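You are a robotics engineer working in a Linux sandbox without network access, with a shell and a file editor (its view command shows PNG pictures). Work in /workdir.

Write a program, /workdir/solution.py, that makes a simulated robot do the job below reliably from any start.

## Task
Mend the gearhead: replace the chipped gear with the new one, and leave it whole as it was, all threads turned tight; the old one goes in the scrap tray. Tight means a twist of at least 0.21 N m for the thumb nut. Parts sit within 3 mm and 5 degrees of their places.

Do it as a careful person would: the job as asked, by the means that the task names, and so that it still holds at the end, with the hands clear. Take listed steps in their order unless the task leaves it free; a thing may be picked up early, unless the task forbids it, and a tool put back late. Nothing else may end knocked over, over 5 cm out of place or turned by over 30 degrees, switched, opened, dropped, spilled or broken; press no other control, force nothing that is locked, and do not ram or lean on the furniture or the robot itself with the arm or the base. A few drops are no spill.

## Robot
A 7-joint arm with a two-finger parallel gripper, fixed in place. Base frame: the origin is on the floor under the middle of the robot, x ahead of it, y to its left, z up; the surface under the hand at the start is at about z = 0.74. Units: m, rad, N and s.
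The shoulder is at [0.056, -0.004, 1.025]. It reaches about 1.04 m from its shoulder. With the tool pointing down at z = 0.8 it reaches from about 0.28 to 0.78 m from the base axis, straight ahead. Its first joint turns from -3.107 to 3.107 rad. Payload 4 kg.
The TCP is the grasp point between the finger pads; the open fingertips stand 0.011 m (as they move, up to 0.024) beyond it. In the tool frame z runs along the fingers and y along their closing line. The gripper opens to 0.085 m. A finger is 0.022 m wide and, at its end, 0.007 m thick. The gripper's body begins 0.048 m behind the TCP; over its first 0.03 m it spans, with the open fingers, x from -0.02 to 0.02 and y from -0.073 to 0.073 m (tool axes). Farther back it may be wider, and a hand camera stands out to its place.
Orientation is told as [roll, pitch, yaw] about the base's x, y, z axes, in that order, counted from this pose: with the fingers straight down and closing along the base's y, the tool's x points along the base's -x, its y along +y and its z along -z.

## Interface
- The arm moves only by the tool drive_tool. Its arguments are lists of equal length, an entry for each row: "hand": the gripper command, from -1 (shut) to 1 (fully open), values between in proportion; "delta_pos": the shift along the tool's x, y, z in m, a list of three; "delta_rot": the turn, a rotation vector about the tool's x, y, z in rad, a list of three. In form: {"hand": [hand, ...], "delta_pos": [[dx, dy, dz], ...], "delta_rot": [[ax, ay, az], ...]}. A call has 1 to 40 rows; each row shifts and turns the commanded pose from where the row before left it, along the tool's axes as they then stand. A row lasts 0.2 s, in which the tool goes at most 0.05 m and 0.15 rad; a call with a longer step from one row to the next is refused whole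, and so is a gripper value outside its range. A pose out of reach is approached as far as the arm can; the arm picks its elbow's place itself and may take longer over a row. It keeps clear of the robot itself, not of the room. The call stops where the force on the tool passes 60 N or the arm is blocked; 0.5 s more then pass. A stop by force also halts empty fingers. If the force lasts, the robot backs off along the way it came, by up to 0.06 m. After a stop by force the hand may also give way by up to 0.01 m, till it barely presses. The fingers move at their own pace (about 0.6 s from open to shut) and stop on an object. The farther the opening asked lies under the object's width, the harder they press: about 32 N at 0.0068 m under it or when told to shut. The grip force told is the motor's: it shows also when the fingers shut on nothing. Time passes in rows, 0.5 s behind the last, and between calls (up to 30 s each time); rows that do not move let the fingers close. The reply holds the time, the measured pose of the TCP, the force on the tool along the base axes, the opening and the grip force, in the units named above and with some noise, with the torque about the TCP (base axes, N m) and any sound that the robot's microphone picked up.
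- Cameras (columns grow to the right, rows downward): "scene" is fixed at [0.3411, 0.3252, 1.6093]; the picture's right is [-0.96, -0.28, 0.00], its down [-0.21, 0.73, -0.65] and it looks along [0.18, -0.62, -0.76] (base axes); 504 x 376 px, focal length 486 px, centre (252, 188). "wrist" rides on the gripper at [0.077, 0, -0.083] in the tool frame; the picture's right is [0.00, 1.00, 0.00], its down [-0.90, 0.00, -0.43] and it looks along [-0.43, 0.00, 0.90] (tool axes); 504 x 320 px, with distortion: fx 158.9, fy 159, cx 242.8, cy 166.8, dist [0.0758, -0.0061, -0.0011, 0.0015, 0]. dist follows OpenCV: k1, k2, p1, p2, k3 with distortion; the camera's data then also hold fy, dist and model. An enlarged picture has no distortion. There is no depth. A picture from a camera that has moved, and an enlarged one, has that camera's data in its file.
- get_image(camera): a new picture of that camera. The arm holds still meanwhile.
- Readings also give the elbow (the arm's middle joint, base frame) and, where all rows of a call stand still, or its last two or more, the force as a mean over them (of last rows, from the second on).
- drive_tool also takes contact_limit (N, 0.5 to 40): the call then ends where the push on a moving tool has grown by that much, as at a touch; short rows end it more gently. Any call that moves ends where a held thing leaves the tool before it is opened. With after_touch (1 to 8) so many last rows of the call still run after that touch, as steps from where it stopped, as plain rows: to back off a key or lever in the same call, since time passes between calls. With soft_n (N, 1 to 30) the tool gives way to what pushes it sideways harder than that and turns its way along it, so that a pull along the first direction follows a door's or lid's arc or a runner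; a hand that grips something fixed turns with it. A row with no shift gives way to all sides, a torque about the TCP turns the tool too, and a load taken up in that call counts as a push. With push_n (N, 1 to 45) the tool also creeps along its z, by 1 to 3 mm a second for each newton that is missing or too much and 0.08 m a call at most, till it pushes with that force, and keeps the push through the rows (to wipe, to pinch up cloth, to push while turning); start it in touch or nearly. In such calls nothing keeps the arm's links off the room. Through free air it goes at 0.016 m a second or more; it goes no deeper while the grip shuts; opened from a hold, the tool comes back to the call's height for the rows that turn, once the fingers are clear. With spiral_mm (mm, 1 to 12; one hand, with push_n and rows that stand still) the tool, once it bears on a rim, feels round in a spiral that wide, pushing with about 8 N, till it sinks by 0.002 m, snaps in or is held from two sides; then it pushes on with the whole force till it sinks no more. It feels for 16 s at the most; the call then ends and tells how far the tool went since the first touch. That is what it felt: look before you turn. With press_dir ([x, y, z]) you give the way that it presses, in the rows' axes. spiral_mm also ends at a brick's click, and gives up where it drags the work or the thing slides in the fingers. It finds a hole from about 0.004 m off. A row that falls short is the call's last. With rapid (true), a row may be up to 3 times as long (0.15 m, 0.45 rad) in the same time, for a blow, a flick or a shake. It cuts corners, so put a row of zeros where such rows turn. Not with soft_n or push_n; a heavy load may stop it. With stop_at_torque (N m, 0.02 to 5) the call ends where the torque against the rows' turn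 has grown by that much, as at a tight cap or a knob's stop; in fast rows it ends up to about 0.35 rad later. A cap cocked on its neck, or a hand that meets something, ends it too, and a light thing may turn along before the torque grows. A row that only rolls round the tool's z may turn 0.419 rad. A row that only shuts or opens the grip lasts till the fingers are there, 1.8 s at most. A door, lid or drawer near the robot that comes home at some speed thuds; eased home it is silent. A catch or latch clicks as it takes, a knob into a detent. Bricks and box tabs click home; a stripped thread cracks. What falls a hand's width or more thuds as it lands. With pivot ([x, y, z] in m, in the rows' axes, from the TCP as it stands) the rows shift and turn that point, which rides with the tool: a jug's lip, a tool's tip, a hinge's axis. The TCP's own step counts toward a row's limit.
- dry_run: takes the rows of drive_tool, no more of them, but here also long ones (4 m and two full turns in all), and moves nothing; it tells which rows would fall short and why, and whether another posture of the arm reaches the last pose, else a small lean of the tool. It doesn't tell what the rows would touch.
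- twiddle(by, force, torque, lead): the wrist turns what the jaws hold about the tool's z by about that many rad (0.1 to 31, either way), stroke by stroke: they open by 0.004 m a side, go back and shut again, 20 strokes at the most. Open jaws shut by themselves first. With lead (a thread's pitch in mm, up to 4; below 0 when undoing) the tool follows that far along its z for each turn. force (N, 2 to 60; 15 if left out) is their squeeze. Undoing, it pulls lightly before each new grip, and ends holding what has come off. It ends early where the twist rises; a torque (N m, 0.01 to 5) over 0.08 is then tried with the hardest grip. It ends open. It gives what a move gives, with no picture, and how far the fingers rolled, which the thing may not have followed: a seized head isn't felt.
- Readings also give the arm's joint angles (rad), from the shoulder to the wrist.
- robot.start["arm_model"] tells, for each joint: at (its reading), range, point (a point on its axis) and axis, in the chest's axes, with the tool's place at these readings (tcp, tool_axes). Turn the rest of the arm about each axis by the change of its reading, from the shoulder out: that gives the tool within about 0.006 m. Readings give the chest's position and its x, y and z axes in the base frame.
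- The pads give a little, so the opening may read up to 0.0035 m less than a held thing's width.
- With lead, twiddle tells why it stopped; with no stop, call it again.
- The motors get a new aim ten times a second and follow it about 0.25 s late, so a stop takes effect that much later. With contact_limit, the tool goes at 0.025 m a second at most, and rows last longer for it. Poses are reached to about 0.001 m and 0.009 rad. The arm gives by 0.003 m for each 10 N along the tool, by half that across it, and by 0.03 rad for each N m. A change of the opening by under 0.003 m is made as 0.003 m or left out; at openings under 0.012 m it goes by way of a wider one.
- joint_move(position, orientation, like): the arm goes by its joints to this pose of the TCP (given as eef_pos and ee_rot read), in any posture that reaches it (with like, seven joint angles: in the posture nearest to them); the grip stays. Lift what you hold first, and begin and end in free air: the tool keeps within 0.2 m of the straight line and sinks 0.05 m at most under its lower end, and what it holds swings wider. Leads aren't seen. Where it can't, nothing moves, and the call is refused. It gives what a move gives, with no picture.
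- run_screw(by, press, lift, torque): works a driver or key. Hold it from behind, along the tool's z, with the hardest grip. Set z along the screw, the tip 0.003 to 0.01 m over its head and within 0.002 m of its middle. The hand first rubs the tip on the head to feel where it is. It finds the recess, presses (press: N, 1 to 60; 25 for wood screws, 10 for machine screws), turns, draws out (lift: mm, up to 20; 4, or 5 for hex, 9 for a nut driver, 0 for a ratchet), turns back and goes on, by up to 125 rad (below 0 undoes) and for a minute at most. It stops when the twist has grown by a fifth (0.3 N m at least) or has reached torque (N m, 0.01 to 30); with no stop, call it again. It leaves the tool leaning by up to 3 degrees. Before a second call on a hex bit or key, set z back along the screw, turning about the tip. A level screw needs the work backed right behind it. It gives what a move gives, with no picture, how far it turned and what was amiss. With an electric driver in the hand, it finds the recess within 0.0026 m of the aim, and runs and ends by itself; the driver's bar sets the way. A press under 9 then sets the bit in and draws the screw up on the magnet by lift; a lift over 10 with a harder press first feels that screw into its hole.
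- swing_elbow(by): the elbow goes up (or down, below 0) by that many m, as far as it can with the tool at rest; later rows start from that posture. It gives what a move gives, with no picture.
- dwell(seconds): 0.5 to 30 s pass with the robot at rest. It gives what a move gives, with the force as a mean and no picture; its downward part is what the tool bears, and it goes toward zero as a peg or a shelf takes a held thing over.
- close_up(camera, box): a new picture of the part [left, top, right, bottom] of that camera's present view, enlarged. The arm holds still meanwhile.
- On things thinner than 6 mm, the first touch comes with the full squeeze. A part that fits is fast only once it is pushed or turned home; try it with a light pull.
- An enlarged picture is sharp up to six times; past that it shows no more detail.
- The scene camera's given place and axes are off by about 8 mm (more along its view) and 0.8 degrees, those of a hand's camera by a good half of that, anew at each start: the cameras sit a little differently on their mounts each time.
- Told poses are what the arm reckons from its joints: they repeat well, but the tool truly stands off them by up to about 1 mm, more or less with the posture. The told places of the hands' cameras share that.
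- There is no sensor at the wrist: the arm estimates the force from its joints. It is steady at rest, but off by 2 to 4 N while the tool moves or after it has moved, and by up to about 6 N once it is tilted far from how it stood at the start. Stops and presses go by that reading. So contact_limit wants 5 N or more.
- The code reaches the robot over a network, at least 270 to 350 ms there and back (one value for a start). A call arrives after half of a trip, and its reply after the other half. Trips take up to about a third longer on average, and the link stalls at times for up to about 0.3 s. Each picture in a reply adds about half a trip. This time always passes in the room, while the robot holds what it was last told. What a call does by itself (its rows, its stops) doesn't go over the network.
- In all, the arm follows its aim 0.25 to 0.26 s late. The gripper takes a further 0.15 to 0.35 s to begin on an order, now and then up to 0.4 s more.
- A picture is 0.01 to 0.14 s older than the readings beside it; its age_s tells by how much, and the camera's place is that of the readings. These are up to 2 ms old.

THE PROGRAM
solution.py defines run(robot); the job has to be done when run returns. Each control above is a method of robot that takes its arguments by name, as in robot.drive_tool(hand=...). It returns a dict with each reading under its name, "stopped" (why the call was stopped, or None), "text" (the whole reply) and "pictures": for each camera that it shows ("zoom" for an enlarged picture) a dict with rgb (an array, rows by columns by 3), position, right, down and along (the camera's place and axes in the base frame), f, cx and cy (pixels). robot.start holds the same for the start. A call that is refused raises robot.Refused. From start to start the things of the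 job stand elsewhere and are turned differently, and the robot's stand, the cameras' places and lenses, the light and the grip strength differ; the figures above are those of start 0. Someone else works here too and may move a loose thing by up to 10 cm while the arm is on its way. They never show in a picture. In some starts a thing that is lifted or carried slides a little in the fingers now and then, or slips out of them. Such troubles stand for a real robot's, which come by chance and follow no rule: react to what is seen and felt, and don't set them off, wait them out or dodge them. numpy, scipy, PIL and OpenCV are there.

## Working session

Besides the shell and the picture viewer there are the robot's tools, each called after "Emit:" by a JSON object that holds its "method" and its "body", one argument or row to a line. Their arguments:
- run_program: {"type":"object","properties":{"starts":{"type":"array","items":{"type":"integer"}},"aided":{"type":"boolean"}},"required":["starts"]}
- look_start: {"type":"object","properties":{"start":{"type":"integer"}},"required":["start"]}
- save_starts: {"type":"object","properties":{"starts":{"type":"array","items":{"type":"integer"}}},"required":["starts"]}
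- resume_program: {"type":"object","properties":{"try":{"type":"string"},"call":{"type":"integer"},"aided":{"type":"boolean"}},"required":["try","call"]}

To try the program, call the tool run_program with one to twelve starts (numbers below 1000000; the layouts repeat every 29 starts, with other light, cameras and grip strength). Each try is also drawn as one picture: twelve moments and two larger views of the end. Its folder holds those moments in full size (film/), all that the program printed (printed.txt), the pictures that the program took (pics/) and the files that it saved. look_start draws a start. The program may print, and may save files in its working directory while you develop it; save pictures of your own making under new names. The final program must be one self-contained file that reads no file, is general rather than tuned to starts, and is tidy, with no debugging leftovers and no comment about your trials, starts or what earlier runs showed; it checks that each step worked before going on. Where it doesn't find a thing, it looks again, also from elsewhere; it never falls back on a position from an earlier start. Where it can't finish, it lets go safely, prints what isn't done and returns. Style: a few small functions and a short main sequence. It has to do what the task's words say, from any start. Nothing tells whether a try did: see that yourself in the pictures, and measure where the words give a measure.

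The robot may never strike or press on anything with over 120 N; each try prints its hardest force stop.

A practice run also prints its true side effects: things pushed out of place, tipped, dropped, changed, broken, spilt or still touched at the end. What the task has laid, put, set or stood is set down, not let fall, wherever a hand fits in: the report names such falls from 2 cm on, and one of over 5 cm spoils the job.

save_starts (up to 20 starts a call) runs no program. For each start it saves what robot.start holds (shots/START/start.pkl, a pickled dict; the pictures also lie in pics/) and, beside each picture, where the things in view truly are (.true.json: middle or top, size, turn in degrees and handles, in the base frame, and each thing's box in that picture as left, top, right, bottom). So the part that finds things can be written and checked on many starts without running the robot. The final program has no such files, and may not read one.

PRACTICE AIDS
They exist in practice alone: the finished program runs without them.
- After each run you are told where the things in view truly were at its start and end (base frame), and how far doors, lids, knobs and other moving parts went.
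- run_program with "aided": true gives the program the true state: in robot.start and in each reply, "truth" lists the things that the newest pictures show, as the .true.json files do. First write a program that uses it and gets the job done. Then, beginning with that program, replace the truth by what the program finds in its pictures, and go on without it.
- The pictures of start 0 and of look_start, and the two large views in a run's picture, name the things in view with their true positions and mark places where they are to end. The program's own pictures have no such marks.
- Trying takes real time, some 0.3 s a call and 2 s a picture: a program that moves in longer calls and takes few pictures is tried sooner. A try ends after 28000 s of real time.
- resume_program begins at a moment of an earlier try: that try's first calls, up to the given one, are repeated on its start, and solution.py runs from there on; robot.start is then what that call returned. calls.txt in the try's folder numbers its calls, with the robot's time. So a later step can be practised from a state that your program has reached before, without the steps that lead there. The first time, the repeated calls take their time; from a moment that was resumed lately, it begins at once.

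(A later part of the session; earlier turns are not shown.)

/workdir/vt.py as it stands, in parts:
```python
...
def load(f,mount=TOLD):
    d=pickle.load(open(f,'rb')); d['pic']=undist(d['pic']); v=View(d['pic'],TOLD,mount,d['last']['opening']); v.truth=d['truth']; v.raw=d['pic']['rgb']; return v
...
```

```bash
cd /workdir; cat src/d_job.py
```

```text
# ---------------------------------------------------------------- handling

ATTEMPTS = 5
PITCH, THREAD, STROKE, TORQUE = 0.00125, 0.007, 4.2, 0.35


def pick(bench, part):
    """Shut the fingers on a part, and see how it sits in them."""
    arm, tool = bench.arm, bench.grip_on(part)
    arm.opening = part.opening
    bench.travel(tool @ shift(z=-0.02))
    if arm.follow([tool @ shift(z=-0.02), tool], 0.005, contact_limit=9):
        raise Trouble("the fingers met something on the way to it")
    clasp(bench, part)
    place = bench.observe(part, [part.place])
    if place is None:
        raise Trouble("it is not in the fingers as it should be")
    bench.held, bench.in_hand = part, inv(arm.tool) @ place


def clasp(bench, part):
    if abs(bench.arm.grip(0) - part.width) > 0.005:
        raise Trouble("the fingers missed it")


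def check_grip(bench):
    """See whether the held part has slid in the fingers, and note how it sits now."""
    part, tool = bench.held, bench.arm.tool
    expected = tool @ bench.in_hand
    view = bench.arm.look_at(part.shape, expected, 0.01)
    agreement, place = refine(view, part.shape, expected, LEVEL)
    if agreement < part.sure or apart(place, expected) > 0.0008:
        agreement, place = fit(view, part.shape, [expected], 0.012, 0.012)
    if agreement < part.sure:
        raise Trouble("it has shifted too far in the fingers")
    bench.in_hand = inv(tool) @ place


def carry(bench, targets):
    """Bring the held part over the easiest of these places. Gives the place that it chose."""
    arm, part = bench.arm, bench.held
    tools = [arm.leaned(target @ inv(bench.in_hand), target[:3, 3], 0.05) for target in targets]
    tool = bench.easiest(tools, part.opening)
    stops = [shift(*bench.frame[:3, 1] * (-0.085 - bench.local(at)[1])) @ at
             for at in (arm.aim, tool) if bench.on_gearhead(at) and apart(arm.aim, tool) > 0.03]
    bench.travel(*stops, tool)
    return tool @ bench.in_hand


def height_over(bench, target):
    """How high the held part's lowest point is over a target."""
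    points = apply(bench.arm.tool @ bench.in_hand, bench.held.shape.points)
    return points[:, 2].min() - target[2, 3]


def lower(bench, target):
    """Lower the held part till it touches. Tells whether that is at the target's height."""
    bench.arm.lift(-height_over(bench, target) - 0.008, 0.002, contact_limit=7)
    return height_over(bench, target) < 0.0025


def release(bench):
    part, bench.held = bench.held, None
    part.place = bench.arm.tool @ bench.in_hand
    bench.arm.grip(part.opening)


def turned(part, place):
    """A place, at each of the turns that are as good as one another for this part."""
    return [place @ spin(angle) for angle in np.arange(0, 2 * PI, part.shape.period or PI / 12)]


def set_down(bench):
    """Set the held part on a free piece of the table."""
    part, tried = bench.held, []
    for spot in bench.free_spots(part):
        if len(tried) < 3 and all(apart(spot, other) > 0.08 for other in tried):
            tried.append(spot)
            carry(bench, turned(part, spot) + [spot @ spin(PI)])
            if lower(bench, spot) or lower(bench, spot):
                return release(bench)
    raise Trouble("there is no room for it on the table")


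def work_in(bench, attempt):
    """Press a part that is held up, twisting it to and fro or feeling round for its pins."""
    arm, shape = bench.arm, bench.held.shape
    twist = shape.period / 2 if shape.period < 1 else 0.0015 / shape.radius
    if attempt % 2:
        arm.drive([arm.aim] * 2, push_n=9, spiral_mm=3)
    else:
        arm.drive([arm.aim @ spin(twist * np.sin(k * PI / 8)) for k in range(17)], push_n=9)


def insert(bench, seat):
    """Put the held part over its pins and down into its seat."""
    seat = carry(bench, turned(bench.held, seat))
    for attempt in range(4):
        if attempt % 2 == 0:
            bench.travel(seat @ inv(bench.in_hand))
            check_grip(bench)
            bench.travel(seat @ inv(bench.in_hand))
            if lower(bench, seat):
                return release(bench)
        work_in(bench, attempt)
        if lower(bench, seat):
            return release(bench)
    raise Trouble("it does not go into its seat")


def take_nut(bench, nut, height, joint):
    """Grip a nut on its stud, with the wrist wound back to this angle for a stroke."""
    arm = bench.arm
    tool = nut.seat @ hanging((0, 0, height + nut.tips + fingertip(nut.width)), 0)
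    tool = tool @ spin(arm.last_joint(tool) - joint)
    if apart(arm.aim, tool) < 0.004 and arm.aim[2, 3] < tool[2, 3] + 0.015:
        arm.grip(nut.width + 0.012)
        arm.roll(arm.reading["joint angles"][6] - joint)
        arm.follow([tool])
    else:
        arm.opening = nut.opening
        bench.travel(tool)
        if arm.follow([tool], 0.005, contact_limit=9):
            raise Trouble("the fingers met something on the way to it")
    clasp(bench, nut)


def comes_off(arm):
    """Pull lightly at what the fingers hold."""
    start = arm.tool
    if arm.lift(0.009, 0.0015, contact_limit=7) or arm.tool[2, 3] < start[2, 3] + 0.005:
        arm.follow([start])
        return False
    return True


def unscrew(bench, nut):
    """Undo a nut stroke by stroke, and keep hold of it when it comes off."""
    arm, height = bench.arm, nut.place[2, 3] - nut.seat[2, 3]
    for _ in range(14):
        take_nut(bench, nut, height, -STROKE / 2)
        arm.roll(-STROKE)
        height = min(height + PITCH * STROKE / (2 * PI), THREAD)
        nut.place = nut.seat @ shift(z=height)
        in_hand = inv(arm.tool) @ nut.place
        if height > THREAD - 0.0015 and comes_off(arm):
            bench.held, bench.in_hand = nut, in_hand
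            return
    raise Trouble("it does not come off")


def screw_down(bench, nut):
    """Run a nut down its stud and tighten it. Tells whether the twist rose to the torque."""
    arm, height = bench.arm, min(nut.place[2, 3] - nut.seat[2, 3], THREAD)
    caught = False
    for _ in range(12):
        take_nut(bench, nut, height, STROKE / 2)
        if caught and height < 0.0018:
            break
        arm.lift(-0.0015)
        arm.roll(STROKE, stop_at_torque=TORQUE)
        if caught or not comes_off(arm):
            caught, height = True, height - PITCH * STROKE / (2 * PI)
        else:
            arm.lift(-0.012, 0.0015, contact_limit=7)
    proofs = 0
    for _ in range(5):
        arm.reading = arm.robot.twiddle(by=20, force=30, lead=PITCH * 1000, torque=TORQUE)
        arm.aim, arm.opening = arm.tool, nut.opening
        proofs += "rose to the torque" in (arm.reading["stopped"] or "")
        if proofs == 2:
            break
    nut.place = nut.seat
    arm.grip(nut.opening)
    return proofs == 2


def let_go(bench):
    """Empty the hand safely, whatever it was doing."""
    arm = bench.arm
    if bench.held and arm.reading["opening"] > 0.008:
        with suppress(Trouble):
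            set_down(bench)
    if bench.held and arm.reading["opening"] > 0.008:
        with suppress(Trouble):
            lower(bench, bench.frame)
            release(bench)
    if bench.held:
        part, bench.held = bench.held, None
        fallen = at_height(arm.tool @ bench.in_hand, bench.table)
        part.place = part.seat if apart(fallen, part.seat) < 0.015 else fallen
    arm.grip(min(arm.reading["opening"] + 0.012, WIDEST))
    bench.survey()


# ---------------------------------------------------------------- the job

def persist(bench, part, done, act):
    """Find a part and act on it, again and again till it is seen to be as it should."""
    for attempt in range(ATTEMPTS + 1):
        try:
            bench.locate(part)
            if done():
                return
            if attempt < ATTEMPTS:
                act()
        except Trouble as trouble:
            print(f"The {part.name}: {trouble}.")
            let_go(bench)
    raise Trouble(f"{ATTEMPTS} attempts with the {part.name} failed")


def note_seat(bench, part):
    """Take the place of a part, as it sits in the gearhead, for its seat."""
    if not bench.inspect(part, part.seat) or not part.seated():
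        part.place = part.seat
    part.seat = part.place


def take(bench, part):
    if part.shape is NUT and part.seated(THREAD + 0.004):
        unscrew(bench, part)
    else:
        pick(bench, part)


def set_aside(bench, part):
    def act():
        take(bench, part)
        set_down(bench)

    note_seat(bench, part)
    persist(bench, part, lambda: not bench.on_gearhead(part.place), act)


def scrap(bench, gear, tray):
    def done():
        bench.locate(tray)
        return (np.abs((inv(tray.place) @ gear.place)[:3, 3]) < (0.05, 0.035, 0.025)).all()

    def act():
        bench.locate(gear)
        pick(bench, gear)
        floor = tray.place @ shift(z=TRAY_FLOOR)
        carry(bench, turned(gear, floor))
        if not (lower(bench, floor) or lower(bench, floor)):
            raise Trouble("it does not reach the floor of the tray")
        release(bench)

    note_seat(bench, gear)
    persist(bench, gear, done, act)


def fit_part(bench, part):
    def act():
        pick(bench, part)
        insert(bench, part.seat)

    persist(bench, part, part.seated, act)


def fit_nut(bench, nut):
    proved = []

    def act():
        proved.clear()
        if not nut.seated(THREAD + 0.004):
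            pick(bench, nut)
            insert(bench, nut.seat @ shift(z=THREAD))
        proved.append(screw_down(bench, nut))

    persist(bench, nut, lambda: any(proved) and nut.seated(), act)


def mend(arm, to_do):
    """Do the job, striking each step off the list when it is done."""
    nuts = [Thing(f"{side} thumb nut", NUT, 0.72, 0.03, 0.003) for side in ("left", "right")]
    plate = Thing("guide plate", PLATE, 0.62, 0.042, 0.0015)
    cover = Thing("gear cover", COVER, 0.58, 0.062, 0.008)
    spacer = Thing("spacer bush", SPACER, 0.72, 0.018, 0.002)
    old = Thing("chipped gear", OLD_GEAR, 0.62, 0.021, 0.0135)
    new = Thing("new gear", NEW_GEAR, 0.68, 0.021, 0.0135)
    tray = Thing("scrap tray", TRAY, 0.55)
    bench = Bench(arm, [*nuts, plate, cover, spacer, old, new, tray])
    for part, x, z in ((nuts[0], -STUD_X, NUT_Z), (nuts[1], STUD_X, NUT_Z), (plate, 0, PLATE_Z),
                       (cover, 0, COVER_Z), (spacer, SHAFT_X, SPACER_Z), (old, SHAFT_X, GEAR_Z)):
        part.place = part.seat = bench.frame @ shift(x, 0, z)
    bench.survey()
    bench.locate(new)
    bench.locate(tray)
    for part in (*nuts, plate, cover, spacer):
        set_aside(bench, part)
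    to_do.pop(0)
    scrap(bench, old, tray)
    to_do.pop(0)
    new.seat = old.seat
    for part in (new, spacer, cover, plate):
        fit_part(bench, part)
    to_do.pop(0)
    for nut in reversed(nuts):
        fit_nut(bench, nut)
    to_do.pop(0)


def run(robot):
    arm = Arm(robot)
    to_do = ["take the gearhead apart", "put the chipped gear in the scrap tray",
             "build the gearhead up with the new gear", "tighten the thumb nuts"]
    try:
        mend(arm, to_do)
        print("The gearhead is mended.")
    except (Trouble, robot.Refused) as trouble:
        print(f"Stopped: {trouble}. Not done: {'; '.join(to_do)}.")
    with suppress(Trouble, robot.Refused):
        arm.lift(max(TABLE_Z + 0.2 - arm.aim[2, 3], 0))
```

```bash
cd /workdir; cat aided.py | head -150; cat vt.py; cat pm.py; ls runs; cat shots/0/*.true.json 2>/dev/null | head -50; ls shots/0 shots/0/pics
```

```text
import numpy as np, pickle
from scipy.spatial.transform import Rotation as Rot
R0=np.diag([-1.,1,-1]); PI=np.pi
def Rz(a): return Rot.from_euler('z',a).as_matrix()
def tip(w): return 0.0107+0.05715*(np.sqrt(1-((w/2-0.0054)/0.05715)**2)-0.76)
class A:
    def __init__(s,robot):
        s.r=robot; s.last=robot.start; s.hand=1.0; s.n=0; s.truth=robot.start['truth']
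    @property
    def p(s): return np.array(s.last['eef_pos'])
    @property
    def R(s): return Rot.from_euler('xyz',s.last['ee_rot']).as_matrix()@R0
    @property
    def yaw(s):
        p=s.p; y=s.last['ee_rot'][2]; g=s.last['joint angles'][6]+np.arctan2(p[1],p[0]-0.056)+PI
        return y+2*PI*np.round((g-y)/(2*PI))
    def call(s,name,**k):
        r=getattr(s.r,name)(**k)
        if 'eef_pos' in r: s.last=r
        extra=[l for l in r['text'].split('\n') if not l.startswith(('t:','eef_pos','ee_rot','contact_force','moment','opening','grip_force','joint angles','elbow','chest','joints allow','mean force','stopped'))]
        print(' ',name[:5],r.get('t'),r.get('eef_pos'),r.get('ee_rot'),'F',r.get('contact_force'),'M',r.get('moment'),'o',r.get('opening'),'g',r.get('grip_force'),'j7',r.get('joint angles',[0])[-1],(r['stopped'] or '')[:90],extra or '')
        return r
    def rows(s,dp,dr,hand=None,**k):
        hand=hand or [s.hand]*len(dp)
        for i in range(0,len(dp),40):
            r=s.call('drive_tool',hand=hand[i:i+40],delta_pos=dp[i:i+40],delta_rot=dr[i:i+40],**k)
            if r['stopped']: break
        return r
    def go(s,p,yaw=None,lean=np.zeros(3),step=0.04,still=0,**k):
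        y0=s.yaw; yaw=y0 if yaw is None else yaw
        R=s.R; l0=Rot.from_matrix(R@R0@Rz(-y0)).as_rotvec(); d=np.array(p)-s.p
        n=max(1,int(np.ceil(max(np.linalg.norm(d)/step,(abs(yaw-y0)+np.linalg.norm(lean-l0))/0.14))))
        dp=[];dr=[]
        for i in range(1,n+1):
            R1=Rot.from_rotvec(l0+(lean-l0)*i/n).as_matrix()@Rz(y0+(yaw-y0)*i/n)@R0
            dp.append((R.T@d/n).tolist()); dr.append(Rot.from_matrix(R.T@R1).as_rotvec().tolist()); R=R1
        return s.rows(dp+[[0,0,0]]*still,dr+[[0,0,0]]*still,**k)
    def exact(s,p,yaw,**k):
        for i in range(3):
            s.go(p,yaw,**k)
            if np.linalg.norm((s.p-p)[:2])<0.0003: break
    def roll(s,d,**k):
        n=int(np.ceil(abs(d)/0.3))
        return s.rows([[0,0,0]]*n,[[0,0,-d/n]]*n,**k)
    def grip(s,w):
        s.hand=float(np.clip(w/0.085*2-1,-1,1))
        return s.rows([[0,0,0]],[[0,0,0]])
    def snap(s,name,box=None,cam='wrist'):
        r=s.r.close_up(camera=cam,box=box) if box else s.r.get_image(camera=cam)
        pic=list(r['pictures'].values())[0]; s.n+=1; s.truth=r.get('truth') or []
        pickle.dump(dict(pic=pic,p=s.p,R=s.R,last={k:v for k,v in s.last.items() if k!='pictures'},truth=s.truth),open('%03d_%s.pkl'%(s.n,name),'wb'))
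        print('snap',s.n,name)
        return r
    def zoom(s,name,P,half):
        c=s.R.T@(np.array(P)-s.p)-[0.077,0,-0.083]
        x=c[1]; y=c@[-0.902,0,-0.4318]; z=c@[-0.4318,0,0.902]
        u=242.8+158.9*x/z; v=166.8+159*y/z; h=158.9*half/z
        if not(0<u<504 and 0<v<320): return
        return s.snap(name,[int(max(0,u-h*1.575)),int(max(0,v-h)),int(min(504,u+h*1.575)),int(min(320,v+h))])
    def get(s,name,near=None):
        L=[t for t in s.truth if t['name']==name]
        if not L: return None
        if near is not None: L.sort(key=lambda t:np.linalg.norm(np.array(t.get('centre',t.get('top')))[:2]-near[:2]))
        t=L[0]; print('   truth',name,t.get('centre',t.get('top')),t['yaw'],t.get('tilt'))
        return np.array(t.get('centre',t.get('top'))),np.radians(t['yaw'])
# name: width, fingertip height over foot, height, view half, opening
PART={'thumb nut':(0.03,0.003,0.016,0.03,0.048),'guide plate':(0.042,0.0015,0.009,0.11,0.062),'gear cover':(0.062,0.008,0.028,0.11,0.085),
 'spacer bush':(0.018,0.002,0.012,0.025,0.036),'chipped gear':(0.02,0.0135,0.022,0.035,0.036),'new gear':(0.02,0.0135,0.022,0.035,0.036)}
def run(robot):
    a=A(robot)
    C,g=a.get('gear cover'); g=np.round(g/(PI/4))*PI/4; W=g+PI
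    gear=a.get('new gear')[0]; tray=a.get('scrap tray')[0]
    def L(x,y,z): return np.array([C[0],C[1],0])+Rz(g)@[x,y,0]+[0,0,z]
    def up(z): a.go([*a.p[:2],z])
    def hover(P,z,yaw): a.go([P[0],P[1],z],yaw)
    def tz(name,foot): return foot+PART[name][1]+tip(PART[name][0])
    def look(name,P,foot,tag):
        a.snap(tag+'_wide'); t=a.get(name,P)
        if t is None: return P,g
        a.zoom(tag,[*t[0][:2],foot+PART[name][2]],PART[name][3]); return t
    def pick(name,P,foot,clear,tag,yaw=None):
        a.hand=1.0; hover(P,max(a.p[2],0.87),W); hover(P,foot+PART[name][2]+0.06,W)
        P,y=look(name,P,foot,tag+'_before')
        a.grip(PART[name][4])
        yaw=W if yaw is None else y+PI+2*PI*np.round((W-y-PI)/(2*PI))
        a.exact(np.array([*P[:2],tz(name,foot)+0.025]),yaw)
        a.go([*P[:2],tz(name,foot)],yaw,step=0.005,contact_limit=10)
        a.grip(0)
        a.go([*P[:2],tz(name,clear)],yaw,step=0.008)
        held(name,tag+'_held')
    def held(name,tag):
        P=a.p-[0,0,tz(name,0)-PART[name][2]]
        a.zoom(tag,P,PART[name][3]); return a.get(name,P)
    def park(name,P,tag):
        hover(P,a.p[2],W); hover(P,tz(name,0.752),W)
        held(name,tag+'_low')
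        a.go([*P[:2],tz(name,0.735)],W,step=0.002,contact_limit=6)
        a.grip(PART[name][4]); a.hand=min(1,a.hand+0.2); up(0.74+PART[name][2]+0.06)
        look(name,P,0.74,tag+'_parked'); up(0.87)
    def insert(name,P,foot,top,tag,phase=False):
        hover(P,a.p[2],W); a.exact(np.array([*P[:2],tz(name,top+0.006)]),W)
        a.snap(tag+'_over_wide'); t=held(name,tag+'_over')
        Q=a.p.copy(); yaw=W
        if t is not None:
            if np.linalg.norm((P-t[0])[:2])>0.0012: Q[:2]+=(P-t[0])[:2]
            if phase: yaw=a.yaw+((g-t[1]+PI/16)%(PI/8)-PI/16)
        a.exact(Q,yaw)
        r=a.go([*Q[:2],tz(name,foot-0.003)],yaw,step=0.002,contact_limit=7)
        print('INSERT',name,'gap',a.p[2]-tz(name,foot))
        held(name,tag+'_in')
    def release(name,P,foot,tag):
        a.grip(PART[name][4]); up(foot+PART[name][2]+0.045); a.hand=1.0; up(foot+PART[name][2]+0.07)
        look(name,P,foot,tag+'_done'); up(0.88)
    def pull():
        p=a.p; r=a.go(p+[0,0,0.007],step=0.001,contact_limit=7)
        if r['stopped']: a.go(p)
        return not r['stopped']
    S=4.2
    def unscrew(P,tag):
        y0=g+1.5*PI-S/2+0.1
        a.hand=1.0; hover(P,0.885,W); look('thumb nut',P,0.811,tag+'_on')
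        a.grip(0.046); z=tz('thumb nut',0.811)
        a.exact(np.array([*P[:2],z+0.02]),y0); a.exact(np.array([*P[:2],z]),y0)
        for i in range(14):
            a.grip(0); a.roll(S)
            if i>=7:
                off=pull(); print('PULL',i+1,off)
                if off: break
            z+=S/2/PI*0.00125
            a.grip(0.042); a.roll(-S); a.go([*P[:2],z],y0)
        a.go([*P[:2],tz('thumb nut',0.835)],step=0.008); a.roll(W-a.yaw); held('thumb nut',tag+'_held')
    def screw(P,tag):
        y0=g+1.5*PI+S/2+0.1
        hover(P,a.p[2],y0); z=tz('thumb nut',0.831)
        a.exact(np.array([*P[:2],z]),y0); held('thumb nut',tag+'_over')
        a.go([*P[:2],tz('thumb nut',0.811)],y0,step=0.001,contact_limit=7)
        z=a.p[2]; print('NUT foot',z-tz('thumb nut',0))
        for i in range(6):
            a.go([*P[:2],z-0.0015]); a.roll(-S); print('stroke',i,'foot',a.p[2]-tz('thumb nut',0))
            if i in(0,1,2): print('PULL',pull())
            z-=S/2/PI*0.00125
            a.grip(0.042); a.roll(S); a.go([*P[:2],z],y0); 
            held('thumb nut',tag+'_s%d'%i)
            a.grip(0)
        for i in range(3):
            r=a.call('twiddle',by=31,force=30,lead=1.25,torque=0.3); held('thumb nut',tag+'_t%d'%i)
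            if r['stopped']: break
        a.hand=0.1; up(0.885); a.hand=1.0; a.roll(W-a.yaw); look('thumb nut',P,0.811,tag+'_done')
    # survey
    a.go(L(0,-0.2,1.05),g+PI/2); a.snap('survey')
import sys,glob,pickle,time
exec(open('src/a_vision.py').read())
from pm import tile
np.set_printoptions(precision=2,suppress=True,linewidth=200)
R0=np.diag([-1.,1,-1])
st=pickle.load(open('shots/0/start.pkl','rb'))
T0=np.eye(4); T0[:3,:3]=Rotation.from_euler('xyz',st['ee_rot']).as_matrix()@R0; T0[:3,3]=st['eef_pos']
TOLD=inv(T0)@camera_pose(st['pictures']['wrist'])
def undist(p):
    if 'dist' not in p: return p
    K=np.array([[p['f'],0,p['cx']-.5],[0,p['fy'],p['cy']-.5],[0,0,1]]); K2=K.copy(); K2[0,0]=K2[1,1]=p['f']*1.06
    q={k:v for k,v in p.items() if k!='dist'}; q['rgb']=cv2.undistort(p['rgb'],K,np.array(p['dist']),None,K2); q['f']=K2[0,0]; return q
def load(f,mount=TOLD):
    d=pickle.load(open(f,'rb')); d['pic']=undist(d['pic']); v=View(d['pic'],TOLD,mount,d['last']['opening']); v.truth=d['truth']; v.raw=d['pic']['rgb']; return v
def draw(v,shape,place,txt=''):
    im=v.raw.copy(); t=Trace(v,shape,place,0.0008); ok=t.agrees(place)
    for p,o in zip(v.pixels(apply(place,t.points)),ok): cv2.circle(im,tuple((p*16).astype(int)),16,(0,255,0) if o else (255,0,255),-1,16,4)
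    cv2.putText(im,txt,(3,16),0,0.55,(0,0,255),2); return im
def calibrate(s):
    views=[load(f) for f in sorted(glob.glob(f'runs/007_start{s}/*_cal.pkl'))]
    c=[t for t in views[0].truth if t['name']=='gear cover'][0]
    G=pose([*c['centre'][:2],0.74],[0,0,np.radians(c['yaw'])]); tr=[]; ims=[]
    for v in views:
        sc,p=search(v,GEARHEAD,[G],grid(0.02,0.002,0.012),0.002)[0]
        q,p=refine(v,GEARHEAD,p,FREE,(0.004,0.003,0.002,0.0012,0.0008)); tr.append(Trace(v,GEARHEAD,p,0.0008)); ims.append(draw(v,GEARHEAD,p,'%.2f %.2f'%(sc,q)))
    def mis(c): return np.concatenate([t.misfit(nudged(G,c[6:]),t.view.tool@TOLD@pose(c[:3],c[3:6])) for t in tr])
    c=solve(mis,[0.01]*3+[0.01]*3+[0.01,0.01,1e-7,1e-7,1e-7,0.05],0.05); m0=mis
    c2=solve(lambda d:m0(c+d),[0.01]*3+[0.01]*3+[0.01,0.01,1e-7,1e-7,1e-7,0.05],0.0004); c=c+c2
    c=c+solve(lambda d:m0(c+d),[0.01]*3+[0.01]*3+[0.01,0.01,1e-7,1e-7,1e-7,0.05],0.0004)
    print(s,c*1000,np.percentile(abs(mis(c)),[50,90])*1000)
    return TOLD@pose(c[:3],c[3:6]),nudged(G,c[6:]),ims
if __name__=='__main__':
    A=[]
    for s in (0,7,8,12):
        t=time.time(); m,G,ims=calibrate(s); pickle.dump((m,G),open(f'tmp/m{s}.pkl','wb')); print(time.time()-t); A+=ims[:3] if s in(7,12) else []
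    tile(A,3,1.2)
import sys,glob,pickle,cv2,numpy as np
def tile(ims,cols,scale=1,out='tmp/a.png'):
    h=max(i.shape[0] for i in ims);w=max(i.shape[1] for i in ims)
    ims=[np.pad(i,((0,h-i.shape[0]),(0,w-i.shape[1]),(0,0))) for i in ims]
    while len(ims)%cols: ims.append(0*ims[0])
    M=np.vstack([np.hstack(ims[i:i+cols]) for i in range(0,len(ims),cols)])
    if scale!=1: M=cv2.resize(M,None,fx=scale,fy=scale,interpolation=cv2.INTER_AREA if scale<1 else cv2.INTER_CUBIC)
    cv2.imwrite(out,M[...,::-1])
if __name__=='__main__':
    ims=[]
    for g in sys.argv[3:]:
        for f in sorted(glob.glob(g)):
            im=pickle.load(open(f,'rb'))['pic']['rgb'].copy(); cv2.putText(im,f.split('start')[1][:-4],(3,16),0,0.55,(0,255,0),1); ims.append(im)
    tile(ims,int(sys.argv[1]),float(sys.argv[2]))
001_start0
003_start0
004_start0
005_start0
006_start0
007_start0
007_start12
007_start7
007_start8
008_start0
008_start8
shots/0:
pics
start.pkl

shots/0/pics:
000_scene.json
000_scene.png
000_scene.true.json
000_wrist.json
000_wrist.png
000_wrist.true.json
```

```bash
cd /workdir; cat shots/0/pics/000_scene.true.json | tr -d ' \n' | head -c 3000; echo; tail -30 runs/007_start7/printed.txt | cut -c1-300; ls runs/007_start7 | tail -20; head -20 runs/007_start7/calls.txt | cut -c1-200; python3 -c "
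import pickle
s=pickle.load(open('shots/0/start.pkl','rb'))
print(s.keys()); print(s['arm_model']); print(s['text'])"
```

```text
{"time_s":0.0,"things":[{"name":"dressingwheel","centre":[0.53,-0.215,0.778],"size":[0.05,0.049,0.032],"yaw":-80.0,"tilt":0,"foot_top_z":[0.762,0.794],"box":[226,235,237,241]},{"name":"newgear","centre":[0.409,-0.471,0.751],"size":[0.044,0.044,0.022],"yaw":71.0,"tilt":0,"foot_top_z":[0.74,0.762],"box":[302,170,321,186]},{"name":"gearcover","centre":[0.53,-0.18,0.798],"size":[0.176,0.062,0.049],"yaw":-90.0,"tilt":0,"foot_top_z":[0.774,0.823],"box":[198,215,252,300]},{"name":"guideplate","centre":[0.53,-0.18,0.806],"size":[0.176,0.042,0.009],"yaw":-90.0,"tilt":0,"foot_top_z":[0.802,0.811],"box":[203,216,247,291]},{"name":"thumbnut","centre":[0.53,-0.104,0.819],"size":[0.031,0.029,0.016],"yaw":-90.0,"tilt":0,"foot_top_z":[0.811,0.827],"box":[205,271,222,288]},{"name":"thumbnut","centre":[0.53,-0.256,0.819],"size":[0.031,0.029,0.016],"yaw":-90.0,"tilt":0,"foot_top_z":[0.811,0.827],"box":[229,209,244,223]},{"name":"scraptray","top":[0.661,-0.479,0.744],"size":[0.114,0.084],"yaw":-66.0}]}
   truth thumb nut [0.372, -0.448, 0.823] -16.0 0
  drive 897.4 [0.3716, -0.4479, 0.8419] [-0.005, 0.002, -1.73] F [-0.7, 1.3, 0.6] M [-0.07, 0.43, 0.15] o 0.0305 g 30.9 j7 1.773  
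  drive 898.4 [0.3716, -0.4479, 0.8419] [-0.004, 0.002, -1.728] F [-0.7, 2.2, 3.8] M [-0.07, 0.52, 0.15] o 0.0305 g 31.6 j7 1.773  
  drive 902.6 [0.3715, -0.4479, 0.8418] [0.0, 0.002, 0.352] F [-2.7, 3.8, 5.4] M [0.1, 0.17, 0.11] o 0.0305 g 31.8 j7 -1.216  
stroke 4 foot 0.8151960687280763
  drive 904.3 [0.3716, -0.4479, 0.8418] [-0.002, 0.002, 0.352] F [1.4, -0.6, 1.2] M [0.05, 0.16, 0.09] o 0.0425 g 0.0 j7 -1.215  
  drive 908.6 [0.3723, -0.4491, 0.8398] [0.007, 0.002, -1.733] F [1.5, 0.6, 1.0] M [-0.08, 0.52, -0.04] o 0.0425 g 0.2 j7 1.726  
  drive 909.7 [0.3722, -0.4474, 0.8403] [-0.007, -0.004, -1.726] F [1.9, -2.1, 1.4] M [0.31, 0.36, 0.03] o 0.0425 g 0.0 j7 1.724  
snap 100 nutA_s4
   truth thumb nut [0.372, -0.448, 0.822] 103.0 0
  drive 912.1 [0.3717, -0.4473, 0.8405] [-0.007, -0.004, -1.726] F [-0.4, -1.2, 1.5] M [0.3, 0.4, 0.04] o 0.0305 g 31.8 j7 1.724  
  drive 913.3 [0.3716, -0.4473, 0.8404] [-0.004, 0.002, -1.726] F [-1.3, 1.5, 3.0] M [0.31, 0.47, -0.01] o 0.0305 g 31.7 j7 1.731  
  drive 917.4 [0.3704, -0.4484, 0.8404] [-0.002, -0.005, 0.349] F [-3.2, 2.8, 2.5] M [-0.05, 0.46, 0.04] o 0.0305 g 31.4 j7 -1.182  
stroke 5 foot 0.8137960687280763
  drive 919.3 [0.3705, -0.4483, 0.8404] [-0.002, -0.005, 0.349] F [1.6, 1.1, -0.3] M [-0.11, 0.39, 0.04] o 0.0425 g 0.1 j7 -1.182  
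  drive 923.7 [0.3716, -0.4491, 0.8392] [0.005, 0.004, -1.719] F [0.9, -0.5, 0.7] M [0.06, 0.31, 0.11] o 0.0425 g 0.0 j7 1.737  
  drive 924.7 [0.3723, -0.4476, 0.8403] [0.002, -0.005, -1.731] F [0.4, -1.1, 1.2] M [0.17, 0.21, 0.1] o 0.0425 g 0.0 j7 1.717  
snap 101 nutA_s5
   truth thumb nut [0.372, -0.448, 0.821] -137.0 0
  drive 926.8 [0.3717, -0.448, 0.8397] [-0.007, -0.004, -1.732] F [-1.8, -1.4, 0.4] M [0.18, 0.26, -0.01] o 0.0293 g 32.1 j7 1.719  
  twidd 987.5 [0.3711, -0.4488, 0.8381] [0.009, 0.003, 1.574] F [0.7, 0.6, 1.7] M [0.02, 0.28, 0.18] o 0.0444 g 0.1 j7 -0.534 the twist at the wrist rose to the torque asked for ['fingers rolled: 13.299', 'strokes: 6']
snap 102 nutA_t0
   truth thumb nut [0.372, -0.448, 0.819] -163.0 0
  drive 989.2 [0.371, -0.4488, 0.8849] [0.005, -0.004, 1.574] F [1.6, -1.1, 0.6] M [0.34, 0.45, 0.02] o 0.0475 g 0.0 j7 -0.532  
  drive 991.0 [0.3714, -0.449, 0.8848] [0.002, -0.002, 0.789] F [0.5, 0.1, 0.2] M [-0.06, 0.29, 0.11] o 0.0852 g 0.1 j7 -0.99  
snap 103 nutA_done_wide
   truth thumb nut [0.372, -0.448, 0.819] -163.0 0
snap 104 nutA_done
  drive 994.3 [0.2968, -0.4808, 0.9492] [0.002, 0.0, 0.789] F [0.9, 0.6, 1.2] M [0.0, 0.3, 0.15] o 0.0852 g 0.0 j7 -0.883  
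snap 105 end
092_nutA1_before_wide.pkl
093_nutA1_before.pkl
094_nutA1_held.pkl
095_nutA_over.pkl
096_nutA_s0.pkl
097_nutA_s1.pkl
098_nutA_s2.pkl
099_nutA_s3.pkl
100_nutA_s4.pkl
101_nutA_s5.pkl
102_nutA_t0.pkl
103_nutA_done_wide.pkl
104_nutA_done.pkl
105_end.pkl
calls.txt
film
film.png
pics
printed.txt
solution.py
1 1.9 s drive_tool
2 2.3 s get_image
3 5.5 s drive_tool
4 5.8 s get_image
5 9.2 s drive_tool
6 9.6 s close_up
7 11.3 s drive_tool
8 11.6 s close_up
9 15.6 s drive_tool
10 16.0 s close_up
11 19.4 s drive_tool
12 19.8 s close_up
13 23.2 s drive_tool
14 23.6 s close_up
15 30.0 s drive_tool
16 30.3 s close_up
17 31.9 s drive_tool
18 32.3 s get_image
19 32.8 s close_up
20 34.6 s drive_tool
dict_keys(['stopped', 'text', 't', 'eef_pos', 'ee_rot', 'contact_force', 'moment', 'opening', 'grip_force', 'joint angles', 'elbow', 'chest position', 'chest axes', 'pictures', 'arm_model'])
{'at': [-0.86045, 0.19565, 0.0192, 1.59104, -0.00419, 1.35507, -2.2623], 'range': [[-3.05433, 3.05433], [-2.19911, 2.19911], [-3.05433, 3.05433], [0.03491, 2.53073], [-3.05433, 3.05433], [-2.04204, 2.04204], [-3.05433, 3.05433]], 'point': [[0.06, 0.0, -0.1284], [0.0559, -0.0035, 0.0], [0.0778, -0.0387, 0.2064], [0.1093, -0.0656, 0.4127], [0.244, -0.2184, 0.3681], [0.31, -0.2981, 0.3454], [0.3102, -0.2979, 0.178]], 'axis': [[0.0, 0.0, 1.0], [0.7581, 0.6521, 0.0], [-0.1267, 0.1473, -0.9809], [0.7702, 0.6378, -0.0037], [-0.6224, 0.7529, 0.214], [0.7708, 0.6371, 0.0004], [-0.0003, -0.0003, 1.0]], 'slides': [False, False, False, False, False, False, False], 'tcp': [0.3103, -0.2979, 0.0359], 'tool_axes': [[-1.0, 0.0007, -0.0003], [0.0007, 1.0, 0.0003], [0.0003, 0.0003, -1.0]]}
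t: 0.0
eef_pos: [0.3103, -0.298, 1.0606]
ee_rot: [0.0, 0.0, -0.002]
contact_force: [0.0, 0.0, 0.0]
moment: [0.0, 0.0, 0.0]
opening: 0.0853
grip_force: 0.1
joint angles: [-0.86, 0.195, 0.019, 1.592, -0.003, 1.354, -2.262]
elbow: [0.109, -0.0661, 1.4381]
chest position: [0.0001, -0.0001, 1.0246]
chest axes: [[1.0, -0.0004, 0.0], [0.0004, 1.0, 0.0], [0.0, 0.0, 1.0]]
```

```bash
cd /workdir; ls runs/007_start7/pics | head -12; cat runs/007_start7/pics/$(ls runs/007_start7/pics | grep zoom | grep json | head -1); du -sh runs; df -h . | tail -1; cat lay.py; grep -h -o '"name": "[a-z ]*"' shots/*/pics/*.true.json | sort | uniq -c
```

```text
000_scene.json
000_scene.png
000_wrist.json
000_wrist.png
002_wrist.json
002_wrist.png
005_wrist.json
005_wrist.png
007_zoom.json
007_zoom.png
010_zoom.json
010_zoom.png
{"position": [0.2588, -0.4399, 0.9814], "right": [0.7032, 0.711, 0.0059], "down": [0.6402, -0.6368, 0.4296], "along": [0.3092, -0.2983, -0.903], "f": 465.2, "cx": 260.3, "cy": 161.5, "age_s": 0.031}376M	runs
/dev/vda        252G  1.8G   80G   3% /
exec(open('vt.py').read().split("if __name__")[0])
import json
def layout(s):
    T=[]
    for f in glob.glob(f'shots/{s}/**/*.true.json',recursive=True):
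        d=json.load(open(f)); T+=d if isinstance(d,list) else d.get('things',d.get('truth'))
    def get(n):
        L=[t for t in T if t['name']==n and 'centre' in t]
        return L and pose([*L[0]['centre'][:2],0.74],[0,0,np.radians(L[0]['yaw'])])
    return {n:get(n) for n in('gear cover','new gear','scrap tray','leaflet')}
if __name__=='__main__':
  np.set_printoptions(precision=3)
  for s in range(15):
    L=layout(s); G=L['gear cover']; st=pickle.load(open(f'shots/{s}/start.pkl','rb')); out=[]
    for n in('new gear','scrap tray','leaflet'):
        if len(L[n]): e=inv(G)@L[n]; out.append('%s %4.0f r%.2f'%(e[:2,3],np.degrees(heading(e)),norm(L[n][:2,3]-[0.056,0])))
        else: out.append('-')
    print(s,G[:2,3],round(np.degrees(heading(G))),'robot',apply(inv(G),np.array([[0.056,0,0]]))[0,:2],*out,st['chest position'],np.array(st['eef_pos']))
  print(st['arm_model']); print([k for k in st])
     22 "name": "dressing wheel"
     30 "name": "gear cover"
     30 "name": "guide plate"
      8 "name": "leaflet"
     30 "name": "new gear"
     38 "name": "scrap tray"
     60 "name": "thumb nut"
```

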